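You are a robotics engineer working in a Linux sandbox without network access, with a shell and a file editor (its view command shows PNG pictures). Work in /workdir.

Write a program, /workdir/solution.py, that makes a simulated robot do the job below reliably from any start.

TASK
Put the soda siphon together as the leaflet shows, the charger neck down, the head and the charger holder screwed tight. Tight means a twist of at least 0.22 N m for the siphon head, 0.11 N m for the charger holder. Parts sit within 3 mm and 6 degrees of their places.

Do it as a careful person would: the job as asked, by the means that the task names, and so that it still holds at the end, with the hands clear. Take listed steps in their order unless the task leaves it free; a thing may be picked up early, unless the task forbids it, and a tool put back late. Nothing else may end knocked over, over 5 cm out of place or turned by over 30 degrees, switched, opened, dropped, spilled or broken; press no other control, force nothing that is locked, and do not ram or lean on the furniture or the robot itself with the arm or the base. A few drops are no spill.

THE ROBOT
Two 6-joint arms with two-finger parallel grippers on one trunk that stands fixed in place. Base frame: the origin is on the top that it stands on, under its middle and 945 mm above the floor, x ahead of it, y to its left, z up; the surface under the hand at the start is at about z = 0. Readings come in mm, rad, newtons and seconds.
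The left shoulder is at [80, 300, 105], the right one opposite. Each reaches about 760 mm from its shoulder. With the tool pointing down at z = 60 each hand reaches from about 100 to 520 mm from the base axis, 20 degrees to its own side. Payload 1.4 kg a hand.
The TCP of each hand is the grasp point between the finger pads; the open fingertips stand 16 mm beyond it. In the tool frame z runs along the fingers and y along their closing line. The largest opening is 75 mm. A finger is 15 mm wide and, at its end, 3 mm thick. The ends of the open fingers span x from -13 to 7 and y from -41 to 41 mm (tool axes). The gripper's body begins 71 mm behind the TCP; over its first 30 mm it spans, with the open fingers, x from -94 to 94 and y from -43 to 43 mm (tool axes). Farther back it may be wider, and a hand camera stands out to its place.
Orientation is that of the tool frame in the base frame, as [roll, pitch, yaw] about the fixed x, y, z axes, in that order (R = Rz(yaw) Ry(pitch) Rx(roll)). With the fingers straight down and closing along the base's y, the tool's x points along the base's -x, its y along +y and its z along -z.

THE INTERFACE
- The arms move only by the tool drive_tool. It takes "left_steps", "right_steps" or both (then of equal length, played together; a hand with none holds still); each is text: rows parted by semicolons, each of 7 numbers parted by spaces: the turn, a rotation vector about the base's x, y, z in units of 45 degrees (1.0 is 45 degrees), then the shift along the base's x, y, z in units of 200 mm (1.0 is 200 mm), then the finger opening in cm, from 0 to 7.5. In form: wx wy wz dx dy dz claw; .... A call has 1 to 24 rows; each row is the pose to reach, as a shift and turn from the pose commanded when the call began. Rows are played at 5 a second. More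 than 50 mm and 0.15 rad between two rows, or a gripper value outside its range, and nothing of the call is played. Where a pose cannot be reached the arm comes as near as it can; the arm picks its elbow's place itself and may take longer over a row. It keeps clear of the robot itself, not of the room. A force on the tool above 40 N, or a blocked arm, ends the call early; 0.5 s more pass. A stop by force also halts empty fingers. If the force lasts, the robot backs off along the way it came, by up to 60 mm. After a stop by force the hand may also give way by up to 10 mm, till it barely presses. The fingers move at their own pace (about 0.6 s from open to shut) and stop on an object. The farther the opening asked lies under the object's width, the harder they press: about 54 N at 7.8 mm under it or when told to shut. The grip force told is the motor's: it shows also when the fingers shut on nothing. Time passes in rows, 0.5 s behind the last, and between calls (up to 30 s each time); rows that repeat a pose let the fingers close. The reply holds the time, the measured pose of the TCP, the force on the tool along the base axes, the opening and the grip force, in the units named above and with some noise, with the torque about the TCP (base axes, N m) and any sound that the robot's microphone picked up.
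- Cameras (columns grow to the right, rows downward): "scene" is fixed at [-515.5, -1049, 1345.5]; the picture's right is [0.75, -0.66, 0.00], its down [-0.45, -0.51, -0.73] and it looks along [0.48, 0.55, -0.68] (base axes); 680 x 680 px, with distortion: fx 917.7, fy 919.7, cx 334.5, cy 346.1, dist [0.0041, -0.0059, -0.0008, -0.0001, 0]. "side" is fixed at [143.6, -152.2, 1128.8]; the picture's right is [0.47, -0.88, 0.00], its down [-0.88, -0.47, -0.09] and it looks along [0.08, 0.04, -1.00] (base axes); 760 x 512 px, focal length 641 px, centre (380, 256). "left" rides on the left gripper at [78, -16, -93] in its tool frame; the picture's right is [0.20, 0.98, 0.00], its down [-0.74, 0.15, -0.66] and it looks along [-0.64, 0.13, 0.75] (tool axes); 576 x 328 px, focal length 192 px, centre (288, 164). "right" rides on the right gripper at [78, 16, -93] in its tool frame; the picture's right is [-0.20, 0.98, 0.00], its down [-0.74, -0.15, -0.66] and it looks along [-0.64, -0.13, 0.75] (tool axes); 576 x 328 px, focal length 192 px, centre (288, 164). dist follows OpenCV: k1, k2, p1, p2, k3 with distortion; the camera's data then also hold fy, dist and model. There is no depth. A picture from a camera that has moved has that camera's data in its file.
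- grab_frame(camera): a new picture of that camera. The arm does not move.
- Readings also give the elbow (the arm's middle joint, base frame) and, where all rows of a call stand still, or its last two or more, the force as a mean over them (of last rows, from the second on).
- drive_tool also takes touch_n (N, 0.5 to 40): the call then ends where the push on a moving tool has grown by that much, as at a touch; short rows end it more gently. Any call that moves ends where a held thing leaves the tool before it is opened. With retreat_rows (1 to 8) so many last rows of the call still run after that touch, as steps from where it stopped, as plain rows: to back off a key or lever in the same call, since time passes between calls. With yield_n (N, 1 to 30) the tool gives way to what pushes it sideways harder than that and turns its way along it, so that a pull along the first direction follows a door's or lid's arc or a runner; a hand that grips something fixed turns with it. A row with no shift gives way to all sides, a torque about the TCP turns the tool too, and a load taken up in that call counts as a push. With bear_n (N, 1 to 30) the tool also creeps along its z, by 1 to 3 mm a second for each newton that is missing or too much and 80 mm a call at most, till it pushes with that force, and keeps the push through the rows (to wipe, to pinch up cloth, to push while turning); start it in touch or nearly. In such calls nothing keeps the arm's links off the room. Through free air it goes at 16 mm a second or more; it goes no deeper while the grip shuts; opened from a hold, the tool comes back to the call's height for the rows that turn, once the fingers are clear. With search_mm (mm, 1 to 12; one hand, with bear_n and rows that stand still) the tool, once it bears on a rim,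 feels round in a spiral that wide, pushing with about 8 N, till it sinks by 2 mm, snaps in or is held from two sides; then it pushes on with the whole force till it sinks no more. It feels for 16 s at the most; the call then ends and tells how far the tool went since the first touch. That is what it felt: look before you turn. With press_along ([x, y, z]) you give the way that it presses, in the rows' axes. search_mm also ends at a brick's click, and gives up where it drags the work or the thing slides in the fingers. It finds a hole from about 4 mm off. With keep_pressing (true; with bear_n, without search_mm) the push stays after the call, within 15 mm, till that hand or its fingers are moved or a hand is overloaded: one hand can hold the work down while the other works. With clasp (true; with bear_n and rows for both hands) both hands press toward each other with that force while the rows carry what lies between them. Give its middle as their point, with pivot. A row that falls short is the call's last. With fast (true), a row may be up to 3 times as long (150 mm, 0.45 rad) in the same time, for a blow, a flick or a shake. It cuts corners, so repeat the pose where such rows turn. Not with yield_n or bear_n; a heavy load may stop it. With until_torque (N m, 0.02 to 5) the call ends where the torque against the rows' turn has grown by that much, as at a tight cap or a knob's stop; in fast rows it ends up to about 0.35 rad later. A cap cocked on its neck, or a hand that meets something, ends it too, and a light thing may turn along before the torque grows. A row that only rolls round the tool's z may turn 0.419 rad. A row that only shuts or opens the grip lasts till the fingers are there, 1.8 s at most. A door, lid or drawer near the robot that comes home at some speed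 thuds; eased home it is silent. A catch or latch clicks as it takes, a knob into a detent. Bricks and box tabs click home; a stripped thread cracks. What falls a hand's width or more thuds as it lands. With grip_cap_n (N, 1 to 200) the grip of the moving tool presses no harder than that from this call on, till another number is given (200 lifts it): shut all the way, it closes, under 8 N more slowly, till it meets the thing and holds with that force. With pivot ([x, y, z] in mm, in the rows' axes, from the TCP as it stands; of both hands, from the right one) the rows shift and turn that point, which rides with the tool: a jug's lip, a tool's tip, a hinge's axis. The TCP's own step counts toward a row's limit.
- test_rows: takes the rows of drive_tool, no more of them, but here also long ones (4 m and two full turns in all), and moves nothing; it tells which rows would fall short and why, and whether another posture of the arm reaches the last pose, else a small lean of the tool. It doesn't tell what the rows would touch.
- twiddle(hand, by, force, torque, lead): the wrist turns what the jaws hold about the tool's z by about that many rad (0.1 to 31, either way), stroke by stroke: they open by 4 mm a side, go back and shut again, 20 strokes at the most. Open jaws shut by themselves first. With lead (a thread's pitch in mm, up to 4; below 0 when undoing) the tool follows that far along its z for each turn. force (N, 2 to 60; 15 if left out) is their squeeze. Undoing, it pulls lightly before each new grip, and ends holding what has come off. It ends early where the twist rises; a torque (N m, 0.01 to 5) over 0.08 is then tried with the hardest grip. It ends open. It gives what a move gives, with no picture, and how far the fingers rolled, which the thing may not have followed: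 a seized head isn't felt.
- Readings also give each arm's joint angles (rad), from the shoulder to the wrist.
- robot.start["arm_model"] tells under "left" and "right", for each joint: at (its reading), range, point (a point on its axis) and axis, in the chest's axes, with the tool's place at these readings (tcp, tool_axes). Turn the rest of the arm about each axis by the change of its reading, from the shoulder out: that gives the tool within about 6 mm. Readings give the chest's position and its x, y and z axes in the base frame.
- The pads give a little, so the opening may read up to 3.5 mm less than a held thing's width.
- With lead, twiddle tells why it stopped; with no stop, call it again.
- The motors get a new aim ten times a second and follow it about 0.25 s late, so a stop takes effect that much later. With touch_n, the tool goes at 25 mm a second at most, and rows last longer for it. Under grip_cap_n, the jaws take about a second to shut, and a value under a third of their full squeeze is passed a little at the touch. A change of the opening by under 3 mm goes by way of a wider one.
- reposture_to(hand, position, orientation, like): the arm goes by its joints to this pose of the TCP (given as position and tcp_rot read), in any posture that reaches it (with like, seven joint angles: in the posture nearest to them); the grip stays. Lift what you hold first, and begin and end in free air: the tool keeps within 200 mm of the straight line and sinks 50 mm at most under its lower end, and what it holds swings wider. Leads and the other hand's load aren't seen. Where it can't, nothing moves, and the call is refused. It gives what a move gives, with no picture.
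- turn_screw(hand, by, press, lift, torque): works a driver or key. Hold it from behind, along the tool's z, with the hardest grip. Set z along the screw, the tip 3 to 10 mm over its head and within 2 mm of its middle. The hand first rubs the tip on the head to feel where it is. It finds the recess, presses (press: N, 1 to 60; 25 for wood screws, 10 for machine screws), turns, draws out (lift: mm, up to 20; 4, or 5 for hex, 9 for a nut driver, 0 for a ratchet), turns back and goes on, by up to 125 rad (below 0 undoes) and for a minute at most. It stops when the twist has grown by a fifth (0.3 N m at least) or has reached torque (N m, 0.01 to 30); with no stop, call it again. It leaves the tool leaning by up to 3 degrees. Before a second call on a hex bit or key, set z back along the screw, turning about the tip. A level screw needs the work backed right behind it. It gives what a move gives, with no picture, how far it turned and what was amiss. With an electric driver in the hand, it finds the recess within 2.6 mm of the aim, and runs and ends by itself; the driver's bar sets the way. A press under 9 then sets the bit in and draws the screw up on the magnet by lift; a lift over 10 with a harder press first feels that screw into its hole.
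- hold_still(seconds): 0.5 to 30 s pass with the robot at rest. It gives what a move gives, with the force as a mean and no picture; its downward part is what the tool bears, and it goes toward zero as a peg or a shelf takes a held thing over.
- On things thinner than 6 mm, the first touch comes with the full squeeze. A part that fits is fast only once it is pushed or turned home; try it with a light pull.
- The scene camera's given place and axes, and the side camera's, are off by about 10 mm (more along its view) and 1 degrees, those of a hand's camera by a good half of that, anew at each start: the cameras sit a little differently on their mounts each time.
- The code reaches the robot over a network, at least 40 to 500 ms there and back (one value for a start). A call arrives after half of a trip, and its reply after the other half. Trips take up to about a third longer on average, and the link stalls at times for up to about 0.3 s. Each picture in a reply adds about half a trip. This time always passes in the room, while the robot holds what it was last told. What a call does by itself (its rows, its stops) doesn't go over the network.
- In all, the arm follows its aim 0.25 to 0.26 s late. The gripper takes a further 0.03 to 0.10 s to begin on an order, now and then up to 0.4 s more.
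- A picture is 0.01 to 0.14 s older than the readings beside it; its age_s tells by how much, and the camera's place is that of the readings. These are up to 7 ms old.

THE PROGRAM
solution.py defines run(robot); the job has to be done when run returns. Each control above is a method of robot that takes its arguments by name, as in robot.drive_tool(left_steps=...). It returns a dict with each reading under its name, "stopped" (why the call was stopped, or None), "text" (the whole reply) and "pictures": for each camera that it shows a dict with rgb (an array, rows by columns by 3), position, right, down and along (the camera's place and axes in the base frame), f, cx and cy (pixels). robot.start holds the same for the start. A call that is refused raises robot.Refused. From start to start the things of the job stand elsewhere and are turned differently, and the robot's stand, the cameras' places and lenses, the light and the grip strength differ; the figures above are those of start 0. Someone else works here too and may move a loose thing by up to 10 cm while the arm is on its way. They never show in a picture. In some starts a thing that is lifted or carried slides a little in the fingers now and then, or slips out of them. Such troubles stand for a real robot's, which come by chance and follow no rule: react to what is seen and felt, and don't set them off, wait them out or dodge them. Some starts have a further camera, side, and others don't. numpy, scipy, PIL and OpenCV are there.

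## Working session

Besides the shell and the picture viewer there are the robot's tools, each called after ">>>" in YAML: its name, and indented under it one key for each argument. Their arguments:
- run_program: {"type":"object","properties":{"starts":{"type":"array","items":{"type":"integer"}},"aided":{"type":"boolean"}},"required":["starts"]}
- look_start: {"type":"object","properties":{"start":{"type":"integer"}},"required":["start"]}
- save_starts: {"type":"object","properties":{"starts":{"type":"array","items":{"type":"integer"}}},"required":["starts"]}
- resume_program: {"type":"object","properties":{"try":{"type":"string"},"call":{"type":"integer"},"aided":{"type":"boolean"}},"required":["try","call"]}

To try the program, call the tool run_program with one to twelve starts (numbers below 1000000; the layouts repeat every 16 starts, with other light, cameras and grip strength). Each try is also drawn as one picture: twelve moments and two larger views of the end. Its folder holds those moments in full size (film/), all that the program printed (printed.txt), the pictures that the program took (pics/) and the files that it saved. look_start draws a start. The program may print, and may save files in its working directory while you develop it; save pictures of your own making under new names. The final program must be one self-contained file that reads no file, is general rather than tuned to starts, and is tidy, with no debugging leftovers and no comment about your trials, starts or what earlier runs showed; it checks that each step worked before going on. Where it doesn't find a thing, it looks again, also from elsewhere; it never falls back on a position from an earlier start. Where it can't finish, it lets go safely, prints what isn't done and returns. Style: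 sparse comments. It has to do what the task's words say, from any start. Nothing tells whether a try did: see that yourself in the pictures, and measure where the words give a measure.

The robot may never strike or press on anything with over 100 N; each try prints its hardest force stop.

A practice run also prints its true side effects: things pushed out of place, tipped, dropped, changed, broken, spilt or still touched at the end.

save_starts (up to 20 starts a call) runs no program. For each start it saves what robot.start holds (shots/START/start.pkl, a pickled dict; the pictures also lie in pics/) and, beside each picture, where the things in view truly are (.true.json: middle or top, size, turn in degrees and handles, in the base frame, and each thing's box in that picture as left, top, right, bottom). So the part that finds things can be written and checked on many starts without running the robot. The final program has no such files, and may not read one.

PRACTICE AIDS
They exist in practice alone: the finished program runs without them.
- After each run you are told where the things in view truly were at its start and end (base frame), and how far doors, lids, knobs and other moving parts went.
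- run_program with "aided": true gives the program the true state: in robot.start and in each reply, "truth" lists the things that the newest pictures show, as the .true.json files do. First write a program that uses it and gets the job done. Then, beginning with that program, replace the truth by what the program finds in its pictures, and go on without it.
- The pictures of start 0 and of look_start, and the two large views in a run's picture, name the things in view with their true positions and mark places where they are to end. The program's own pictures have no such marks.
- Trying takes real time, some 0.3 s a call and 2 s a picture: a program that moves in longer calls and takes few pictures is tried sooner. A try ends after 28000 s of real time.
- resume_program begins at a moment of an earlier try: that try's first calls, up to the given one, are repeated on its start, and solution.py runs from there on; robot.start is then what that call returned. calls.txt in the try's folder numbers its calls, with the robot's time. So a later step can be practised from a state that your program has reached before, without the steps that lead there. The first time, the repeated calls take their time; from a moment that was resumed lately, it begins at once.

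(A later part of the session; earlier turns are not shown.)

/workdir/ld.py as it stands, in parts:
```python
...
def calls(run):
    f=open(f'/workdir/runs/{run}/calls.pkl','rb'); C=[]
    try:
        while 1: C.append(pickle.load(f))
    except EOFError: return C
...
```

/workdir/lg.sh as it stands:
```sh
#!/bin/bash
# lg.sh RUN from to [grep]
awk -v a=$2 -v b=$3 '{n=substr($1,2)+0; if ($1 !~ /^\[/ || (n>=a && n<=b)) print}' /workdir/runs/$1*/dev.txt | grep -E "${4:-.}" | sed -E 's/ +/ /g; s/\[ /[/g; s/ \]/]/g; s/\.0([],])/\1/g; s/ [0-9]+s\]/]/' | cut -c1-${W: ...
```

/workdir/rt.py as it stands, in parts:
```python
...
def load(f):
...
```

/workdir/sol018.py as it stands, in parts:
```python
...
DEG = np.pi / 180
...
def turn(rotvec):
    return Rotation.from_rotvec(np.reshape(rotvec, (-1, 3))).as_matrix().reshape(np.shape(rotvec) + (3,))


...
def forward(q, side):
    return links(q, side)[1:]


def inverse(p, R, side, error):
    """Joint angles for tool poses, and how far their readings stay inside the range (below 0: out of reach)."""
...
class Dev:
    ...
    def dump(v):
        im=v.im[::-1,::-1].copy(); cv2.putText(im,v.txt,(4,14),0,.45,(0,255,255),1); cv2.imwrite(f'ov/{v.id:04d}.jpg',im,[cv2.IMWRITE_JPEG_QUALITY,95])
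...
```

```bash
cd /workdir && cat > a3.py <<'E'
from ld import *
C=calls('018_start208')
for i in (568,569,570,594,595,596):
    n,kw,rep=C[i]; print(i,kw['right_steps'][-150:]); print('\n'.join(l for l in rep['text'].split('\n') if not l.startswith(('truth','chest','left_f','right_f','left_g','right_g'))))
E
OMP_NUM_THREADS=1 python3 a3.py; W=250 ./lg.sh 018_start208 626 680 | grep -v "see " | head -40
```

```text
568 0.30663 1.66877 -0.11425 5.28000; 0.22200 -0.29598 2.26867 0.36521 1.65444 -0.10847 5.28000; 0.18956 -0.40181 2.42136 0.45398 1.65537 -0.09423 5.28000
time_s: 1106.5
left_position: [361.7, 37.4, 128.9]
left_tcp_rot: [1.262, 1.511, -0.047]
left_joint angles: [0.379, 0.106, 0.0, 2.62, -1.185, 0.639, -0.031]
left_elbow: [104.1, 284.5, 368.9]
right_position: [399.4, 12.1, 308.7]
right_tcp_rot: [-2.543, 1.086, -0.709]
right_joint angles: [0.459, 0.504, 0.0, 0.721, 1.377, 0.466, -1.269]
right_elbow: [192.6, -237.9, 333.5]
right joints allow a turn about the tool's z of: [0.175, -0.698]
569 .10257 -0.04919 -0.07513 5.28000; 0.03225 0.11497 0.00249 -0.07011 -0.03041 -0.00246 5.28000; 0.00653 -0.01414 0.00025 0.01534 0.00486 0.00551 5.28000
time_s: 1108.7
left_position: [361.7, 37.4, 128.9]
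left_tcp_rot: [1.262, 1.511, -0.047]
left_joint angles: [0.379, 0.106, 0.0, 2.62, -1.185, 0.639, -0.031]
left_elbow: [104.1, 284.5, 368.9]
right_position: [405.3, 11.6, 310.4]
right_tcp_rot: [-2.504, 1.082, -0.677]
right_joint angles: [0.45, 0.52, 0.0, 0.696, 1.374, 0.459, -1.276]
right_elbow: [192.5, -233.0, 334.8]
right joints allow a turn about the tool's z of: [0.175, -0.698]
570 .12474 0.00495 0.05396 5.28000; -0.04992 0.10411 -0.01816 -0.15912 -0.01843 0.03532 5.28000; 0.00002 -0.00219 0.00132 0.00162 0.00185 -0.00137 5.28000
time_s: 1110.5
left_position: [361.7, 37.4, 128.9]
left_tcp_rot: [1.262, 1.511, -0.047]
left_joint angles: [0.379, 0.106, 0.0, 2.62, -1.185, 0.639, -0.031]
left_elbow: [104.1, 284.5, 368.9]
right_position: [400.8, 10.6, 305.8]
right_tcp_rot: [-2.555, 1.084, -0.721]
right_joint angles: [0.456, 0.506, 0.0, 0.73, 1.379, 0.468, -1.276]
right_elbow: [189.8, -234.4, 335.8]
right joints allow a turn about the tool's z of: [0.175, -0.698]
594 0.39677 1.63047 -0.08040 5.28000; 0.11328 -0.37591 2.39289 0.40546 1.63355 -0.10465 5.28000; 0.20315 -0.41528 2.42142 0.47855 1.66404 -0.10303 5.28000
time_s: 1152.2
left_position: [361.9, 39.2, 128.5]
left_tcp_rot: [1.414, 1.519, 0.107]
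left_joint angles: [0.374, 0.094, 0.0, 2.62, -1.155, 0.639, -0.042]
left_elbow: [100.8, 283.0, 367.0]
right_position: [408.5, 12.8, 305.0]
right_tcp_rot: [-2.527, 1.079, -0.7]
right_joint angles: [0.452, 0.532, 0.0, 0.695, 1.372, 0.468, -1.276]
right_elbow: [200.3, -231.7, 333.0]
right joints allow a turn about the tool's z of: [0.175, -0.698]
595 0.25210 0.01411 0.18835 5.28000; -0.03107 0.13173 -0.00886 -0.18885 -0.02065 0.05017 5.28000; 0.00403 -0.00542 0.00175 0.00047 0.00162 0.00579 5.28000
time_s: 1154.8
left_position: [362.0, 39.3, 128.5]
left_tcp_rot: [1.414, 1.517, 0.107]
left_joint angles: [0.374, 0.094, 0.0, 2.62, -1.155, 0.637, -0.042]
left_elbow: [100.8, 283.0, 367.0]
right_position: [403.3, 14.9, 303.0]
right_tcp_rot: [-2.557, 1.098, -0.717]
right_joint angles: [0.457, 0.527, 0.0, 0.714, 1.372, 0.457, -1.269]
right_elbow: [193.6, -232.3, 334.6]
right joints allow a turn about the tool's z of: [0.175, -0.698]
596 18352 -0.03008 0.01756 5.28000; -0.07543 0.09454 -0.06559 -0.14687 -0.07404 -0.01558 5.28000; 0.01204 -0.02877 0.00003 0.00652 0.00073 0.02838 5.28000
time_s: 1157.8
left_position: [361.8, 39.1, 128.5]
left_tcp_rot: [1.414, 1.517, 0.107]
left_joint angles: [0.374, 0.094, 0.0, 2.62, -1.155, 0.637, -0.042]
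left_elbow: [100.8, 283.0, 367.0]
right_position: [410.3, 14.9, 307.5]
right_tcp_rot: [-2.494, 1.073, -0.665]
right_joint angles: [0.454, 0.541, 0.0, 0.677, 1.367, 0.464, -1.279]
right_elbow: [199.4, -230.8, 329.1]
right joints allow a turn about the tool's z of: [0.175, -0.698]
[626] drive l 1 d [0.1 0.7 -0.2] w0 P [362.4 38.5 127.9] F [1.4 -1. 0.1] Tz 0.0 0.02 g 74.9 0.1 
[628] drive l 2 d [0. 0. 0.] w0 {'grip_cap_n': 40} P [361.9 38. 127.8] F [0.1 -0.8 -0.7] Tz 0.01 0.0 g 57.4 32.2 
[629] >> approach right bottle 241/65 az108 t=1213
[630] drive r 20 d [97.2 333.4 -21.8] w111 P [399.1 10. 302.9] F [-3.9 0.5 -4.3] Tz -0.01 0.07 g 52.4 0.0 
[632] drive r 8 d [-28.1 20.8 -39.4] w9 P [364.8 25.2 258.2] F [4.4 0.8 1.8] Tz 0.0 0.04 g 52.4 0.0 
[633] drive r 1 d [6.2 5.5 2.] w4 P [370. 29.9 260.] F [-4.4 -1.2 -4.2] Tz 0.01 -0.05 g 52.4 0.1 
[635] drive r 3 d [-9.2 16.1 -10.5] w1 P [362.3 46.4 249.] F [1.9 0.3 2.6] Tz 0.04 -0.03 g 52.4 0.1 
[636] drive r 1 d [-0.9 0.1 0.9] w0 P [361.3 46. 248.9] F [1.7 0.3 0.7] Tz 0.02 0.02 g 52.4 0.1 
[637] drive r 1 d [-0.4 0.4 0.8] w0 P [360.3 46.7 248.6] F [1.2 0.7 0.8] Tz 0.04 -0.02 g 52.4 0.0 
[639] drive r 1 d [-0.7 -0.9 2.] w1 P [359.1 46.1 252.8] F [0.9 0.1 1.] Tz -0.02 -0.03 g 52.4 0.0 
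[640] drive r 1 d [0.6 -0.6 -1.2] w0 P [359.1 44.8 252.4] F [-4. -0.5 -2.3] Tz -0.02 0.0 g 52.4 0.1 
[641] drive r 1 d [0.5 0.5 -1.2] w0 P [358.7 45.3 252.8] F [-0.5 -0.4 0.7] Tz -0.03 -0.01 g 52.4 0.0 
[642] drive r 1 d [1. 0.1 -1.2] w0 P [359.1 45.4 252.2] F [-1.1 -1.6 0.4] Tz -0.01 -0.01 g 52.4 0.1 
[644] drive r 20 d [-5. 4.8 1.3] w118 {'grip_cap_n': 40} P [354.8 48.6 254.1] F [-1.4 -4.3 -2.4] Tz 0.07 -0.09 g 23.6 31.3 
[645] drive r 10 d [7.7 -6.5 -3.9] w118 {'fast': True} P [362.6 44.4 244.2] F [-2.5 -0.4 -2.3] Tz -0.04 0.05 g 52.7 0.0 
[647] drive r 20 d [-6.9 5.6 4.1] w118 {'grip_cap_n': 40} P [354.6 48.8 251.8] F [-1.2 -3.4 -1.9] Tz 0.08 -0.08 g 23.9 31.3 
[648] drive r 10 d [7.4 -6.3 -3.6] w118 {'fast': True} P [362.9 43.5 247.6] F [-1.4 -0.1 -1.2] Tz -0.04 0.03 g 52.8 0.0 
[650] drive r 20 d [-7.4 5.3 2.2] w118 {'grip_cap_n': 40} P [354.8 47.4 252.2] F [-3.5 -4.3 -0.2] Tz 0.06 -0.13 g 24.2 32.0 
[651] drive r 10 d [7.1 -6. -3.9] w118 {'fast': True} P [363.5 44. 244.3] F [-1. 0.2 -0.6] Tz -0.03 0.04 g 53.1 0.1 
[653] drive r 20 d [-6.7 5.3 3.2] w118 {'grip_cap_n': 40} P [354.1 48. 250.5] F [-1.2 -3.4 -1.3] Tz 0.09 -0.11 g 24.0 31.3 
[654] drive r 10 d [8.3 -5.5 -3.5] w118 {'fast': True} P [364.8 43.2 247.2] F [-1.9 -0.5 -1.4] Tz 0.0 0.0 g 52.9 0.1 
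[656] drive r 20 d [-8.2 6.8 3.1] w118 {'grip_cap_n': 40} P [354.7 47.6 251.7] F [-2.1 -4.5 -2.1] Tz 0.07 -0.16 g 24.2 32.4 
[657] drive r 10 d [8.1 -7. -4.] w118 {'fast': True} P [364.3 42.9 246.5] F [-4.2 -1.4 -3.4] Tz -0.05 0.0 g 53.3 0.0 
[659] drive r 20 d [-7.5 5.7 3.2] w118 {'grip_cap_n': 40} P [355.3 47.5 250.4] F [-3.2 -4.9 -0.6] Tz 0.1 -0.21 g 24.0 31.2 
[660] drive r 10 d [7.4 -6.2 -4.4] w118 {'fast': True} P [364.2 43.9 240.2] F [-2.5 -1.1 -2.7] Tz -0.04 0.02 g 53.0 0.0 
[662] drive r 20 d [-8.1 4.6 3.9] w118 {'grip_cap_n': 40} P [355.3 47.3 249.8] F [-2.8 -4.3 -2.7] Tz 0.09 -0.2 g 23.4 31.9 
[663] drive r 10 d [7.3 -5.3 -4.6] w118 {'fast': True} P [363.2 41.1 241.1] F [-2.5 -0.7 -2.3] Tz -0.01 -0.03 g 52.7 0.1 
[665] drive r 20 d [-7.2 6.1 5.3] w118 {'grip_cap_n': 40} P [353.6 48.2 251.8] F [-1.8 -3.5 -2.4] Tz 0.05 -0.08 g 23.7 31.7 
[666] drive r 10 d [8.4 -5.9 -5.2] w118 {'fast': True} P [364. 42.4 240.8] F [-1.8 -0.9 -1.3] Tz -0.03 0.02 g 52.5 0.0 
[668] drive r 20 d [-7.5 5.4 3.9] w118 {'grip_cap_n': 40} P [354.2 47.6 249.3] F [-1.2 -3.2 -0.2] Tz 0.06 -0.11 g 23.6 31.8 
[669] drive r 10 d [7.9 -5.9 -4.6] w118 {'fast': True} P [365.3 42.4 241.2] F [-1.8 -1.7 -2.6] Tz -0.05 0.04 g 52.4 0.0 
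[670] >> snug right head (1.17,1.13,1.88,-0.21) t=1317
[671] drive r 4 d [-1.1 0.2 1.3] w0 {'grip_cap_n': 200} P [363.8 41.9 242.6] F [0.6 0.4 0.4] Tz 0.02 -0.03 g 23.4 54.2 
[672] drive r 4 d [-0.4 0.3 3.3] w8 P [362.6 41.4 245.7] F [0.5 -1.3 1.] Tz 0.03 -0.04 g 23.5 53.9 
[673] drive r 4 d [-0.6 0. 3.7] w10 P [361.1 41.4 249.2] F [0.5 0. 0.5] Tz 0.05 -0.04 g 23.5 54.6 
[674] drive r 4 d [-0.6 0. 3.] w10 P [359.2 42. 251.9] F [0.4 0.1 2.] Tz 0.11 -0.07 g 23.8 54.1 
[675] drive r 4 d [-0.7 0.1 2.4] w10 P [358.4 42. 254.2] F [-0.3 -0.4 1.3] Tz 0.11 -0.12 g 23.8 54.0 
[676] drive r 4 d [-0.8 0.2 1.7] w10 P [356.4 43.2 255.8] F [0.3 -0.7 0.6] Tz 0.36 -0.32 g 23.8 54.7 
[677] drive r 4 d [-0.3 0.1 0.4] w3 P [354.5 44.1 256.6] F [0. -1.7 1.5] Tz 0.44 -0.43 g 23.5 54.1 
[678] drive r 4 d [-0.3 0.1 0.3] w3 P [354.4 45.1 257.1] F [0.1 -1.1 0.6] Tz 0.48 -0.48 g 23.5 54.0 
```

```bash
cd /workdir && cat > a3.py <<'E'
from ld import *
np.set_printoptions(precision=3)
C=calls('018_start208')
def J(rep,h): return np.array(rep[h+'_joint angles'],float)[[0,1,3,4,5,6]]
# follow the commanded pose
def follow(C,h,side,show):
    p,R=forward(J(C[0][2],h),side)
    for i,(n,kw,rep) in enumerate(C):
        if n=='drive_tool' and h+'_steps' in kw:
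            A=np.array([r.split() for r in kw[h+'_steps'].split(';')],float)[-1]
            if rep['stopped'] or 'out of reach' in rep['text']: p,R=forward(J(rep,h),side); print(i,'short'); continue
            p,R=p+A[3:6]*200,turn(A[:3]*np.pi/4)@R
            if i in show: q=inverse(p,R,side,np.zeros(6))[0]; print(i,q,J(rep,h),(q-J(rep,h))/DEG,rep[h+'_force'],rep[h+'_ft_torque'])
follow(C,'right',-1,range(550,648))
E
OMP_NUM_THREADS=1 python3 a3.py
```

```text
239 short
558 [-0.192 -0.501  1.575  1.191  1.43  -0.131] [-0.19  -0.499  1.585  1.185  1.428 -0.138] [-0.132 -0.095 -0.548  0.331  0.132  0.415] [1.4, 0.2, 2.0] [0.02, 0.05, 0.0]
568 [ 0.453  0.532  0.677  1.515  0.462 -1.283] [ 0.459  0.504  0.721  1.377  0.466 -1.269] [-0.363  1.619 -2.531  7.911 -0.234 -0.774] [-4.7, 1.8, -4.6] [0.15, -0.28, -0.03]
569 [ 0.452  0.544  0.656  1.515  0.462 -1.285] [ 0.45   0.52   0.696  1.374  0.459 -1.276] [ 0.088  1.369 -2.316  8.085  0.148 -0.542] [-3.7, 0.7, -4.3] [0.19, -0.27, 0.01]
570 [ 0.452  0.546  0.654  1.515  0.462 -1.287] [ 0.456  0.506  0.73   1.379  0.468 -1.276] [-0.222  2.28  -4.379  7.798 -0.34  -0.633] [-4.7, 0.2, -5.0] [0.1, -0.25, 0.03]
575 [-0.192 -0.481  1.522  1.31   1.433 -0.136] [-0.18  -0.485  1.529  1.309  1.431 -0.134] [-0.703  0.203 -0.405  0.054  0.099 -0.113] [0.1, 1.0, 3.7] [-0.01, 0.05, 0.03]
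576 [-0.194 -0.49   1.563  1.203  1.433 -0.135] [-0.183 -0.494  1.571  1.199  1.44  -0.131] [-0.655  0.243 -0.448  0.228 -0.388 -0.255] [-0.4, 0.4, -0.1] [0.03, 0.03, 0.02]
594 [ 0.448  0.55   0.658  1.515  0.46  -1.287] [ 0.452  0.532  0.695  1.372  0.468 -1.276] [-0.229  1.042 -2.126  8.199 -0.483 -0.645] [-5.9, 1.1, -4.9] [0.2, -0.34, 0.01]
595 [ 0.448  0.551  0.653  1.515  0.458 -1.289] [ 0.457  0.527  0.714  1.372  0.457 -1.269] [-0.501  1.366 -3.478  8.199  0.068 -1.126] [-1.0, 1.4, -2.1] [0.14, -0.23, -0.03]
596 [ 0.447  0.552  0.63   1.515  0.459 -1.291] [ 0.454  0.541  0.677  1.367  0.464 -1.279] [-0.373  0.659 -2.711  8.485 -0.286 -0.713] [1.6, 0.9, 0.0] [0.1, -0.33, -0.04]
601 [-0.197 -0.491  1.537  1.322  1.431 -0.141] [-0.194 -0.499  1.546  1.323  1.424 -0.145] [-0.146  0.449 -0.489 -0.035  0.393  0.253] [-0.2, 0.5, 1.2] [0.02, -0.03, 0.02]
602 [-0.196 -0.493  1.562  1.202  1.433 -0.138] [-0.19  -0.499  1.562  1.21   1.44  -0.136] [-0.338  0.355 -0.019 -0.472 -0.415 -0.108] [-1.0, -0.7, 0.1] [0.01, 0.03, 0.03]
630 [ 0.447  0.555  0.651  1.515  0.458 -1.288] [ 0.452  0.506  0.738  1.382  0.459 -1.264] [-0.277  2.779 -4.964  7.626 -0.063 -1.389] [-3.9, 0.5, -4.3] [0.14, -0.18, -0.01]
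632 [ 0.527  0.462  0.951  1.326  0.491 -1.125] [ 0.525  0.456  0.97   1.304  0.487 -1.114] [ 0.092  0.332 -1.072  1.245  0.204 -0.626] [4.4, 0.8, 1.8] [-0.01, 0.04, 0.0]
633 [ 0.531  0.438  0.996  1.235  0.493 -1.123] [ 0.531  0.433  1.011  1.223  0.494 -1.114] [-0.004  0.262 -0.85   0.688 -0.062 -0.495] [-4.4, -1.2, -4.2] [0.05, -0.01, 0.01]
635 [ 0.574  0.389  1.131  1.07   0.501 -1.038] [ 0.572  0.391  1.136  1.063  0.503 -1.035] [ 0.092 -0.125 -0.313  0.375 -0.104 -0.18 ] [1.9, 0.3, 2.6] [-0.01, 0.01, 0.04]
636 [ 0.574  0.382  1.139  1.061  0.5   -1.034] [ 0.572  0.384  1.147  1.056  0.503 -1.033] [ 0.137 -0.096 -0.469  0.292 -0.175 -0.059] [1.7, 0.3, 0.7] [0.01, 0.04, 0.02]
637 [ 0.575  0.38   1.14   1.058  0.499 -1.031] [ 0.574  0.384  1.147  1.056  0.503 -1.03 ] [ 0.077 -0.203 -0.402  0.092 -0.244 -0.071] [1.2, 0.7, 0.8] [-0.01, 0.0, 0.04]
639 [ 0.572  0.372  1.15   1.05   0.488 -1.035] [ 0.574  0.368  1.161  1.038  0.496 -1.026] [-0.124  0.229 -0.628  0.702 -0.439 -0.519] [0.9, 0.1, 1.0] [-0.01, 0.03, -0.02]
640 [ 0.569  0.376  1.148  1.056  0.486 -1.04 ] [ 0.569  0.368  1.162  1.044  0.489 -1.033] [ 0.025  0.47  -0.807  0.681 -0.19  -0.391] [-4.0, -0.5, -2.3] [-0.01, -0.04, -0.02]
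641 [ 0.57   0.38   1.145  1.058  0.488 -1.04 ] [ 0.571  0.368  1.162  1.045  0.489 -1.033] [-0.044  0.713 -0.968  0.723 -0.082 -0.402] [-0.5, -0.4, 0.7] [-0.02, 0.01, -0.03]
642 [ 0.57   0.385  1.142  1.059  0.489 -1.04 ] [ 0.571  0.37   1.162  1.045  0.489 -1.035] [-0.072  0.841 -1.128  0.786  0.026 -0.299] [-1.1, -1.6, 0.4] [-0.01, 0.03, -0.01]
644 [1.154 0.343 1.214 0.968 2.648 0.999] [1.155 0.33  1.223 0.967 2.646 0.998] [-0.044  0.718 -0.532  0.052  0.095  0.049] [-1.4, -4.3, -2.4] [-0.01, -0.04, 0.07]
645 [ 0.568  0.393  1.129  1.077  0.507 -1.05 ] [ 0.571  0.384  1.155  1.058  0.515 -1.044] [-0.167  0.53  -1.511  1.062 -0.437 -0.342] [-2.5, -0.4, -2.3] [0.01, -0.01, -0.04]
647 [1.151 0.338 1.22  0.962 2.645 1.001] [1.152 0.328 1.23  0.967 2.634 1.004] [-0.053  0.554 -0.561 -0.314  0.638 -0.189] [-1.2, -3.4, -1.9] [-0.04, -0.06, 0.08]
```

```bash
cd /workdir && ls runs | wc -l; du -sh runs; ls runs/*/calls.pkl | wc -l; cat > a4.py <<'E'
from ld import *
import glob,os
np.set_printoptions(precision=2)
def J(rep,h): return np.array(rep[h+'_joint angles'],float)[[0,1,3,4,5,6]]
rows=[]
for d in sorted(glob.glob('runs/01[3-8]_*/calls.pkl')):
    run=d.split('/')[1]; C=calls(run)
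    for h,side in (('left',1),('right',-1)):
        p,R=forward(J(C[0][2],h),side)
        for i,(n,kw,rep) in enumerate(C):
            if n=='drive_tool' and h+'_steps' in kw:
                A=np.array([r.split() for r in kw[h+'_steps'].split(';')],float)[-1]
                if rep['stopped'] or 'out of reach' in rep['text']: p,R=forward(J(rep,h),side); rows.append((run,i,h,J(rep,h),J(rep,h),1,rep['text'])); continue
                p,R=p+A[3:6]*200,turn(A[:3]*np.pi/4)@R
                rows.append((run,i,h,inverse(p,R,side,np.zeros(6))[0],J(rep,h),0,rep['text']))
    del C
pickle.dump(rows,open('rows.pkl','wb'))
E
OMP_NUM_THREADS=1 python3 a4.py; cat > a5.py <<'E'
from ld import *
np.set_printoptions(precision=2)
rows=pickle.load(open('rows.pkl','rb')); print(len(rows))
for r in rows:
    if r[5]: print(r[:3],r[4],[l for l in r[6].split('\n') if 'reach' in l or 'stopped' in l][:2])
print()
for r in rows:
    if abs(r[3]-r[4])[3:].max()>4*DEG and abs(r[3]-r[4])[:3].max()<5.5*DEG: print(r[:3],r[4],(r[3]-r[4])/DEG)
q=np.array([r[4] for r in rows]); print(q.max(0),q.min(0))
E
OMP_NUM_THREADS=1 python3 a5.py | cut -c1-250 | head -120
```

```text
68
5.9G	runs
35
8212
('015_start177', 221, 'left') [1.14 0.07 1.22 1.52 2.38 1.02] ['left hand out of reach, approached as far as the arm can: row 11 (row 11: joint 4 at its end (1 is at the shoulder); short by 5.0 mm and 0.07 rad)']
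('015_start183', 168, 'right') [ 0.42 -0.17  1.33  1.16  1.76 -0.03] ['stopped in row 9 (right hand): the held thing left the tool; the commanded pose is now the measured one']
('015_start183', 217, 'right') [ 0.18 -0.42  1.76  1.13  2.01 -0.4 ] ['stopped in row 11 (right hand): the held thing left the tool; the commanded pose is now the measured one']
('015_start187', 49, 'left') [ 0.8  -0.05  1.49  1.53  1.43  0.2 ] ['left hand out of reach, approached as far as the arm can: row 3 (row 3: joint 4 at its end (1 is at the shoulder); short by 10.0 mm and 0.035 rad)']
('015_start187', 94, 'left') [ 0.8  -0.02  1.78  0.68  1.62  0.01] ["left hand out of reach, approached as far as the arm can: row 1 (row 1: the arm can't take that pose from this posture; short by 0.0 mm and 0.087 rad)"]
('015_start187', 119, 'left') [-0.26 -0.38  1.9   1.04  1.27  0.69] ['stopped in row 9 (left hand): the held thing left the tool; the commanded pose is now the measured one']
('015_start187', 129, 'left') [-0.46 -0.08  1.42  1.52  1.14  0.57] ['left hand out of reach, approached as far as the arm can: row 10 (row 10: joint 4 at its end (1 is at the shoulder); short by 3.0 mm and 0.052 rad)']
('015_start187', 143, 'left') [-0.51  0.17  2.38  0.53  0.93  1.68] ['stopped in row 1 (left hand): the force on the tool passed its limit at 42 N (the readings are from after the stop); the commanded pose is now the measured one']
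('015_start187', 157, 'left') [-0.51  0.18  2.37  0.54  0.92  1.67] ['stopped in row 1 (left hand): the force on the tool passed its limit at 42 N (the readings are from after the stop); the commanded pose is now the measured one']
('015_start187', 172, 'left') [-0.5   0.18  2.37  0.53  0.94  1.67] ['stopped in row 1 (left hand): the force on the tool passed its limit at 43 N (the readings are from after the stop); the commanded pose is now the measured one']
('015_start187', 189, 'left') [-0.5   0.17  2.38  0.54  0.94  1.66] ['stopped in row 1 (left hand): the force on the tool passed its limit at 45 N (the readings are from after the stop); the commanded pose is now the measured one']
('015_start187', 203, 'left') [-0.51  0.18  2.37  0.54  0.93  1.67] ['stopped in row 1 (left hand): the force on the tool passed its limit at 42 N (the readings are from after the stop); the commanded pose is now the measured one']
('015_start187', 205, 'left') [-0.37 -0.34  1.68  1.53  1.23  0.79] ['left hand out of reach, approached as far as the arm can: row 12 (row 12: joint 4 at its end (1 is at the shoulder); short by 7.0 mm and 0.052 rad)']
('016_start204', 372, 'left') [ 1.05 -0.46  1.72  0.86  1.57 -0.28] ['stopped in row 10 (left hand): the held thing left the tool; the commanded pose is now the measured one']
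('016_start205', 47, 'right') [ 1.38  0.2   1.38  0.64  1.53 -0.05] ['stopped in row 1 (right hand): the held thing left the tool; the commanded pose is now the measured one']
('018_start208', 149, 'left') [ 0.53 -0.67  1.91  0.95  1.39  0.26] ['stopped in row 10 (left hand): the held thing left the tool; the commanded pose is now the measured one']
('018_start208', 168, 'left') [ 1.75 -0.44  2.57  1.09  1.88 -1.66] ["left hand out of reach, approached as far as the arm can: row 6 (row 6: the arm would meet the robot's body; short by 4.0 mm and 0.0 rad)"]
('018_start208', 169, 'left') [ 1.75 -0.44  2.57  1.09  1.88 -1.66] ["left hand out of reach, approached as far as the arm can: row 1 (row 1: the arm would meet the robot's body; short by 6.0 mm and 0.017 rad)"]
('018_start208', 170, 'left') [ 1.75 -0.44  2.57  1.09  1.88 -1.66] ["left hand out of reach, approached as far as the arm can: row 1 (row 1: the arm would meet the robot's body; short by 5.0 mm and 0.0 rad)"]
('018_start208', 171, 'left') [ 1.75 -0.44  2.57  1.09  1.88 -1.66] ["left hand out of reach, approached as far as the arm can: row 1 (row 1: the arm would meet the robot's body; short by 5.0 mm and 0.0 rad)"]
('018_start208', 173, 'left') [ 1.75 -0.44  2.57  1.09  1.88 -1.66] ["left hand out of reach, approached as far as the arm can: row 1 (row 1: the arm would meet the robot's body; short by 6.0 mm and 0.0 rad)"]
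('018_start208', 174, 'left') [ 1.75 -0.44  2.57  1.09  1.88 -1.66] ["left hand out of reach, approached as far as the arm can: row 1 (row 1: the arm would meet the robot's body; short by 6.0 mm and 0.0 rad)"]
('018_start208', 175, 'left') [ 1.75 -0.44  2.57  1.09  1.88 -1.66] ["left hand out of reach, approached as far as the arm can: row 1 (row 1: the arm would meet the robot's body; short by 7.0 mm and 0.0 rad)"]
('018_start208', 176, 'left') [ 1.75 -0.44  2.57  1.09  1.88 -1.66] ["left hand out of reach, approached as far as the arm can: row 1 (row 1: the arm would meet the robot's body; short by 7.0 mm and 0.0 rad)"]
('018_start208', 178, 'left') [ 1.75 -0.44  2.57  1.09  1.88 -1.66] ["left hand out of reach, approached as far as the arm can: row 1 (row 1: the arm would meet the robot's body; short by 7.0 mm and 0.0 rad)"]
('018_start208', 179, 'left') [ 1.75 -0.44  2.57  1.09  1.88 -1.66] ["left hand out of reach, approached as far as the arm can: row 1 (row 1: the arm would meet the robot's body; short by 6.0 mm and 0.0 rad)"]
('018_start208', 180, 'left') [ 1.75 -0.44  2.57  1.09  1.88 -1.66] ["left hand out of reach, approached as far as the arm can: row 1 (row 1: the arm would meet the robot's body; short by 7.0 mm and 0.0 rad)"]
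('018_start208', 181, 'left') [ 1.75 -0.44  2.57  1.09  1.88 -1.66] ["left hand out of reach, approached as far as the arm can: row 1 (row 1: the arm would meet the robot's body; short by 7.0 mm and 0.0 rad)"]
('018_start208', 183, 'left') [ 1.75 -0.44  2.57  1.09  1.88 -1.66] ["left hand out of reach, approached as far as the arm can: row 1 (row 1: the arm would meet the robot's body; short by 7.0 mm and 0.0 rad)"]
('018_start208', 184, 'left') [ 1.75 -0.44  2.57  1.09  1.88 -1.66] ["left hand out of reach, approached as far as the arm can: row 1 (row 1: the arm would meet the robot's body; short by 7.0 mm and 0.0 rad)"]
('018_start208', 185, 'left') [ 1.75 -0.44  2.57  1.09  1.88 -1.66] ["left hand out of reach, approached as far as the arm can: row 1 (row 1: the arm would meet the robot's body; short by 7.0 mm and 0.0 rad)"]
('018_start208', 186, 'left') [ 1.75 -0.44  2.57  1.09  1.88 -1.66] ["left hand out of reach, approached as far as the arm can: row 1 (row 1: the arm would meet the robot's body; short by 6.0 mm and 0.0 rad)"]
('018_start208', 188, 'left') [ 1.75 -0.44  2.57  1.09  1.88 -1.66] ["left hand out of reach, approached as far as the arm can: row 1 (row 1: the arm would meet the robot's body; short by 8.0 mm and 0.0 rad)"]
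('018_start208', 189, 'left') [ 1.75 -0.44  2.57  1.09  1.88 -1.66] ["left hand out of reach, approached as far as the arm can: row 1 (row 1: the arm would meet the robot's body; short by 6.0 mm and 0.0 rad)"]
('018_start208', 190, 'left') [ 1.75 -0.44  2.57  1.09  1.88 -1.66] ["left hand out of reach, approached as far as the arm can: row 1 (row 1: the arm would meet the robot's body; short by 6.0 mm and 0.0 rad)"]
('018_start208', 191, 'left') [ 1.75 -0.44  2.57  1.09  1.88 -1.66] ["left hand out of reach, approached as far as the arm can: row 1 (row 1: the arm would meet the robot's body; short by 7.0 mm and 0.0 rad)"]
('018_start208', 193, 'left') [ 1.75 -0.44  2.57  1.09  1.88 -1.66] ["left hand out of reach, approached as far as the arm can: row 1 (row 1: the arm would meet the robot's body; short by 7.0 mm and 0.0 rad)"]
('018_start208', 194, 'left') [ 1.75 -0.44  2.57  1.09  1.88 -1.66] ["left hand out of reach, approached as far as the arm can: row 1 (row 1: the arm would meet the robot's body; short by 7.0 mm and 0.0 rad)"]
('018_start208', 195, 'left') [ 1.75 -0.44  2.57  1.09  1.88 -1.66] ["left hand out of reach, approached as far as the arm can: row 1 (row 1: the arm would meet the robot's body; short by 7.0 mm and 0.0 rad)"]
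('018_start208', 196, 'left') [ 1.75 -0.44  2.57  1.09  1.88 -1.66] ["left hand out of reach, approached as far as the arm can: row 1 (row 1: the arm would meet the robot's body; short by 6.0 mm and 0.0 rad)"]
('018_start208', 239, 'right') [ 1.36  0.74  1.04  1.18  1.56 -0.22] ['stopped in row 5 (right hand): the held thing left the tool; the commanded pose is now the measured one']
('018_start211', 46, 'right') [ 1.21 -0.31  1.51  1.26  1.12 -0.61] ['stopped in row 10 (right hand): the held thing left the tool; the commanded pose is now the measured one']
('018_start211', 446, 'right') [ 1.28  0.41  1.69  0.78  1.52 -0.29] ['stopped in row 4 (right hand): the held thing left the tool; the commanded pose is now the measured one']
('018_start214', 193, 'left') [ 1.39  0.34  1.65  0.41  1.33 -0.27] ['stopped in row 5 (left hand): the held thing left the tool; the commanded pose is now the measured one']

('015_start177', 42, 'right') [ 1.11  0.13  1.21  1.06  1.12 -0.44] [-0.14 -2.32 -1.32 -5.   -1.79  0.18]
('015_start177', 43, 'right') [1.03 0.01 1.61 0.7  1.65 0.  ] [ 0.18 -1.53 -1.51 -5.68  0.78  0.17]
('015_start177', 45, 'right') [0.98 0.   1.72 0.56 1.57 0.01] [ 0.02 -1.79 -1.7  -5.69  0.18  0.03]
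('015_start177', 46, 'right') [0.98 0.01 1.72 0.56 1.56 0.01] [-0.28 -1.68 -1.7  -6.11 -0.51  0.13]
('015_start177', 47, 'right') [0.97 0.01 1.72 0.56 1.55 0.01] [-0.12 -1.81 -1.79 -6.06 -0.18  0.18]
('015_start177', 48, 'right') [0.97 0.01 1.72 0.56 1.55 0.01] [-0.18 -1.82 -1.88 -6.15 -0.33  0.1 ]
('015_start177', 50, 'right') [0.96 0.01 1.76 0.5  1.54 0.01] [ 0.06 -1.99 -0.99 -6.36 -0.09  0.15]
('015_start177', 51, 'right') [0.96 0.01 1.77 0.49 1.54 0.01] [ 0.12 -1.82 -0.95 -5.9  -0.1   0.12]
('015_start177', 52, 'right') [0.97 0.   1.77 0.49 1.55 0.01] [-0.02 -1.57 -1.19 -5.4  -0.12 -0.  ]
('015_start177', 53, 'right') [0.97 0.   1.77 0.49 1.55 0.01] [-0.08 -1.36 -1.29 -4.92 -0.14  0.03]
('015_start181', 43, 'left') [ 0.9   0.01  1.49  1.08  1.62 -0.04] [-0.04 -1.93 -1.19 -4.1  -0.07  0.31]
('015_start184', 455, 'left') [1.42 0.3  0.96 1.51 2.76 1.15] [ 0.31  1.62 -2.44  4.1   0.31  2.79]
('015_start184', 130, 'right') [ 0.89 -0.28  1.58  0.69  1.69  0.05] [-0.1   0.84  2.54  5.46 -0.39 -0.11]
('015_start184', 133, 'right') [ 0.9  -0.46  1.84  0.44  1.72  0.04] [ 0.31  1.61  2.75  8.26 -0.15 -0.22]
('015_start184', 136, 'right') [ 0.9  -0.42  1.74  0.59  1.71  0.04] [0.29 0.7  0.25 4.11 0.21 0.05]
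('015_start184', 140, 'right') [ 0.92 -0.37  1.65  0.69  1.74  0.03] [-0.07  1.03  0.14  4.28  0.4  -0.83]
('015_start187', 81, 'left') [ 0.41 -0.67  2.15  1.03  1.62  0.02] [-1.28 -0.84 -1.67 -5.21 -0.25 -1.37]
('015_start187', 82, 'left') [ 0.4  -0.67  2.13  0.98  1.61  0.01] [-0.84 -0.74 -1.76 -6.37  0.1  -0.81]
('015_start187', 84, 'left') [0.78 0.   1.66 0.8  1.61 0.  ] [-0.56 -2.15 -0.59 -5.87  0.51 -0.42]
('015_start187', 86, 'left') [0.78 0.   1.74 0.73 1.61 0.  ] [-0.14 -2.3  -0.97 -5.71  0.56 -0.19]
('015_start187', 87, 'left') [0.8  0.   1.74 0.74 1.62 0.02] [-0.29 -2.31 -1.21 -5.79  0.67 -0.3 ]
('015_start187', 88, 'left') [0.8  0.   1.73 0.74 1.62 0.02] [-0.32 -2.36 -1.18 -5.72  0.65 -0.17]
('015_start187', 90, 'left') [ 0.8  -0.01  1.78  0.69  1.62  0.02] [-0.22 -1.91 -0.36 -5.62  0.38 -0.23]
('015_start187', 91, 'left') [ 0.8  -0.02  1.78  0.68  1.62  0.02] [-0.33 -1.46 -0.37 -4.92  0.09 -0.1 ]
('015_start187', 92, 'left') [ 0.8  -0.02  1.78  0.68  1.62  0.02] [-0.37 -1.11 -0.26 -4.4  -0.14 -0.12]
('015_start187', 98, 'left') [-0.47 -0.27  2.15  0.73  1.56 -0.04] [-3.81  0.77  4.31 -4.53 -1.93 -3.21]
('015_start187', 108, 'left') [-0.38  0.02  1.96  1.17  1.61  0.42] [-3.05  1.03  3.72 -4.31  0.29 -3.14]
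('015_start187', 110, 'left') [-0.38  0.07  2.09  0.99  1.62  0.43] [-2.94  1.21  3.31 -4.29  0.36 -3.07]
('015_start187', 112, 'left') [-0.38  0.12  2.13  0.91  1.62  0.43] [-3.15  2.09  2.68 -4.17  0.08 -3.29]
('015_start187', 114, 'left') [-0.38  0.13  2.13  0.91  1.61  0.43] [-3.15  1.46  2.68 -4.17  0.2  -3.35]
('015_start187', 139, 'left') [-0.52  0.18  2.38  0.5   0.91  1.66] [ 1.75  2.52  1.37 -5.11 -0.73 -1.62]
('015_start187', 140, 'left') [-0.52  0.18  2.38  0.5   0.92  1.67] [ 2.05  3.37  1.99 -6.65 -1.34 -2.22]
('015_start187', 142, 'left') [-0.52  0.19  2.38  0.5   0.92  1.66] [ 2.61  3.91  2.18 -8.14 -2.09 -3.22]
('015_start187', 154, 'left') [-0.51  0.18  2.38  0.5   0.92  1.67] [ 1.79  2.95  2.26 -5.55 -0.89 -2.32]
('015_start187', 156, 'left') [-0.51  0.18  2.38  0.51  0.92  1.66] [ 2.16  3.57  2.18 -6.77 -1.2  -3.5 ]
('015_start187', 167, 'left') [-0.5   0.18  2.37  0.51  0.93  1.66] [ 1.66  2.59  2.45 -4.35 -1.   -0.32]
('015_start187', 169, 'left') [-0.5   0.18  2.37  0.51  0.93  1.66] [ 1.97  3.35  2.66 -5.35 -1.43 -1.07]
('015_start187', 170, 'left') [-0.5   0.19  2.37  0.51  0.93  1.66] [ 2.28  3.68  2.98 -6.49 -1.88 -1.65]
('015_start187', 171, 'left') [-0.5   0.19  2.37  0.51  0.93  1.66] [ 2.54  4.15  3.18 -7.51 -2.42 -2.23]
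('015_start187', 184, 'left') [-0.51  0.18  2.38  0.5   0.93  1.67] [ 1.69  1.96  2.37 -5.25 -1.11 -0.67]
('015_start187', 186, 'left') [-0.51  0.18  2.38  0.5   0.93  1.67] [ 2.07  2.85  2.36 -6.09 -1.76 -1.78]
('015_start187', 187, 'left') [-0.5   0.18  2.38  0.51  0.93  1.65] [ 2.32  3.2   2.61 -7.1  -2.28 -2.13]
('015_start187', 188, 'left') [-0.5   0.18  2.37  0.51  0.93  1.65] [ 2.55  3.67  2.89 -8.24 -2.95 -2.45]
('015_start187', 199, 'left') [-0.51  0.17  2.38  0.51  0.93  1.67] [ 1.59  2.56  1.85 -4.56 -1.23 -1.13]
('015_start187', 201, 'left') [-0.51  0.18  2.37  0.52  0.92  1.67] [ 2.05  2.86  2.35 -6.32 -1.66 -2.05]
('015_start187', 202, 'left') [-0.51  0.19  2.37  0.52  0.93  1.66] [ 2.33  3.14  2.8  -8.12 -2.23 -2.73]
('016_start192', 300, 'left') [ 0.93  0.16  1.52  0.65  1.56 -0.01] [ 0.19 -2.62 -2.44 -5.32  0.13  0.02]
('016_start192', 40, 'right') [ 0.48 -0.68  2.11  0.88  1.54 -0.04] [ 0.22 -0.92 -2.31 -4.2   0.15  0.14]
('016_start192', 41, 'right') [ 0.48 -0.68  2.09  0.84  1.53 -0.04] [ 0.37 -1.23 -2.33 -5.26  0.25  0.33]
('016_start192', 43, 'right') [ 0.72 -0.24  1.84  0.66  1.61  0.03] [ 0.57 -0.86 -3.28 -4.64  0.62  0.6 ]
('016_start192', 45, 'right') [ 0.72 -0.24  1.91  0.59  1.61  0.03] [ 0.34 -1.79 -1.65 -5.95  0.39  0.33]
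('016_start192', 47, 'right') [ 0.73 -0.27  1.98  0.52  1.62  0.04] [ 0.17 -1.31 -1.34 -5.72  0.19  0.1 ]
('016_start192', 48, 'right') [ 0.72 -0.27  1.98  0.51  1.61  0.04] [ 0.15 -0.94 -1.34 -5.28  0.17 -0.06]
('016_start192', 49, 'right') [ 0.72 -0.27  1.98  0.5   1.61  0.04] [ 0.09 -0.66 -1.26 -4.86  0.11 -0.23]
('016_start192', 50, 'right') [ 0.72 -0.27  1.98  0.5   1.61  0.04] [ 0.09 -0.38 -1.17 -4.49  0.11 -0.39]
('016_start193', 97, 'left') [ 0.57 -0.23  1.92  0.81  1.57 -0.04] [-0.14 -1.14 -2.54 -4.93  0.23 -0.22]
('016_start193', 98, 'left') [ 0.58 -0.23  1.89  0.76  1.57 -0.04] [-0.26 -1.67 -2.42 -6.12  0.37 -0.22]
('016_start193', 100, 'left') [ 0.95 -0.07  1.68  0.81  1.56 -0.04] [-0.41 -1.29 -2.01 -5.6   0.11 -0.65]
('016_start193', 102, 'left') [ 0.95 -0.05  1.75  0.76  1.56 -0.04] [-0.38 -1.39 -2.32 -5.31  0.11 -0.23]
('016_start193', 103, 'left') [ 0.94 -0.05  1.75  0.76  1.56 -0.04] [-0.16 -1.53 -2.27 -5.13  0.16 -0.18]
('016_start193', 104, 'left') [ 0.95 -0.05  1.75  0.76  1.56 -0.04] [-0.16 -1.49 -2.36 -4.83  0.06 -0.13]
('016_start193', 105, 'left') [ 0.95 -0.05  1.75  0.77  1.55 -0.04] [-0.23 -1.5  -2.31 -4.84  0.39  0.03]
('016_start193', 107, 'left') [ 0.94 -0.05  1.78  0.73  1.55 -0.05] [-0.17 -1.26 -1.52 -5.33  0.29  0.09]
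('016_start193', 108, 'left') [ 0.94 -0.05  1.78  0.73  1.55 -0.05] [-0.15 -1.16 -1.01 -5.5   0.18  0.06]
('016_start193', 109, 'left') [ 0.95 -0.05  1.79  0.72  1.55 -0.05] [-0.35 -0.87 -1.01 -5.14 -0.06  0.07]
('016_start193', 110, 'left') [ 0.94 -0.05  1.79  0.72  1.55 -0.05] [-0.14 -0.65 -0.82 -4.98 -0.07  0.08]
('016_start193', 45, 'right') [ 1.08  0.24  1.02  1.16  1.06 -0.49] [-0.02 -1.93 -2.23 -4.01 -1.75  0.48]
('016_start193', 46, 'right') [0.96 0.29 1.28 0.73 1.52 0.01] [-0.1  -1.9  -1.72 -5.54 -0.24  0.43]
('016_start193', 48, 'right') [ 0.94  0.29  1.4   0.61  1.51 -0.01] [-0.04 -2.68 -1.71 -5.78 -0.37 -0.16]
('016_start193', 49, 'right') [ 0.95  0.28  1.41  0.6   1.52 -0.02] [-0.29 -2.78 -1.91 -5.95 -0.11 -0.23]
('016_start193', 50, 'right') [ 0.94  0.28  1.41  0.6   1.52 -0.02] [-0.09 -2.74 -2.02 -6.06  0.1  -0.2 ]
('016_start193', 51, 'right') [ 0.94  0.27  1.41  0.6   1.52 -0.02] [ 0.08 -2.68 -2.13 -6.19  0.35 -0.24]
('016_start193', 53, 'right') [ 0.94  0.26  1.47  0.53  1.53 -0.02] [-0.09 -2.54 -1.61 -6.28  0.03 -0.2 ]
('016_start193', 54, 'right') [ 0.94  0.26  1.48  0.52  1.52 -0.02] [ 0.13 -2.45 -1.71 -6.    0.14 -0.18]
```

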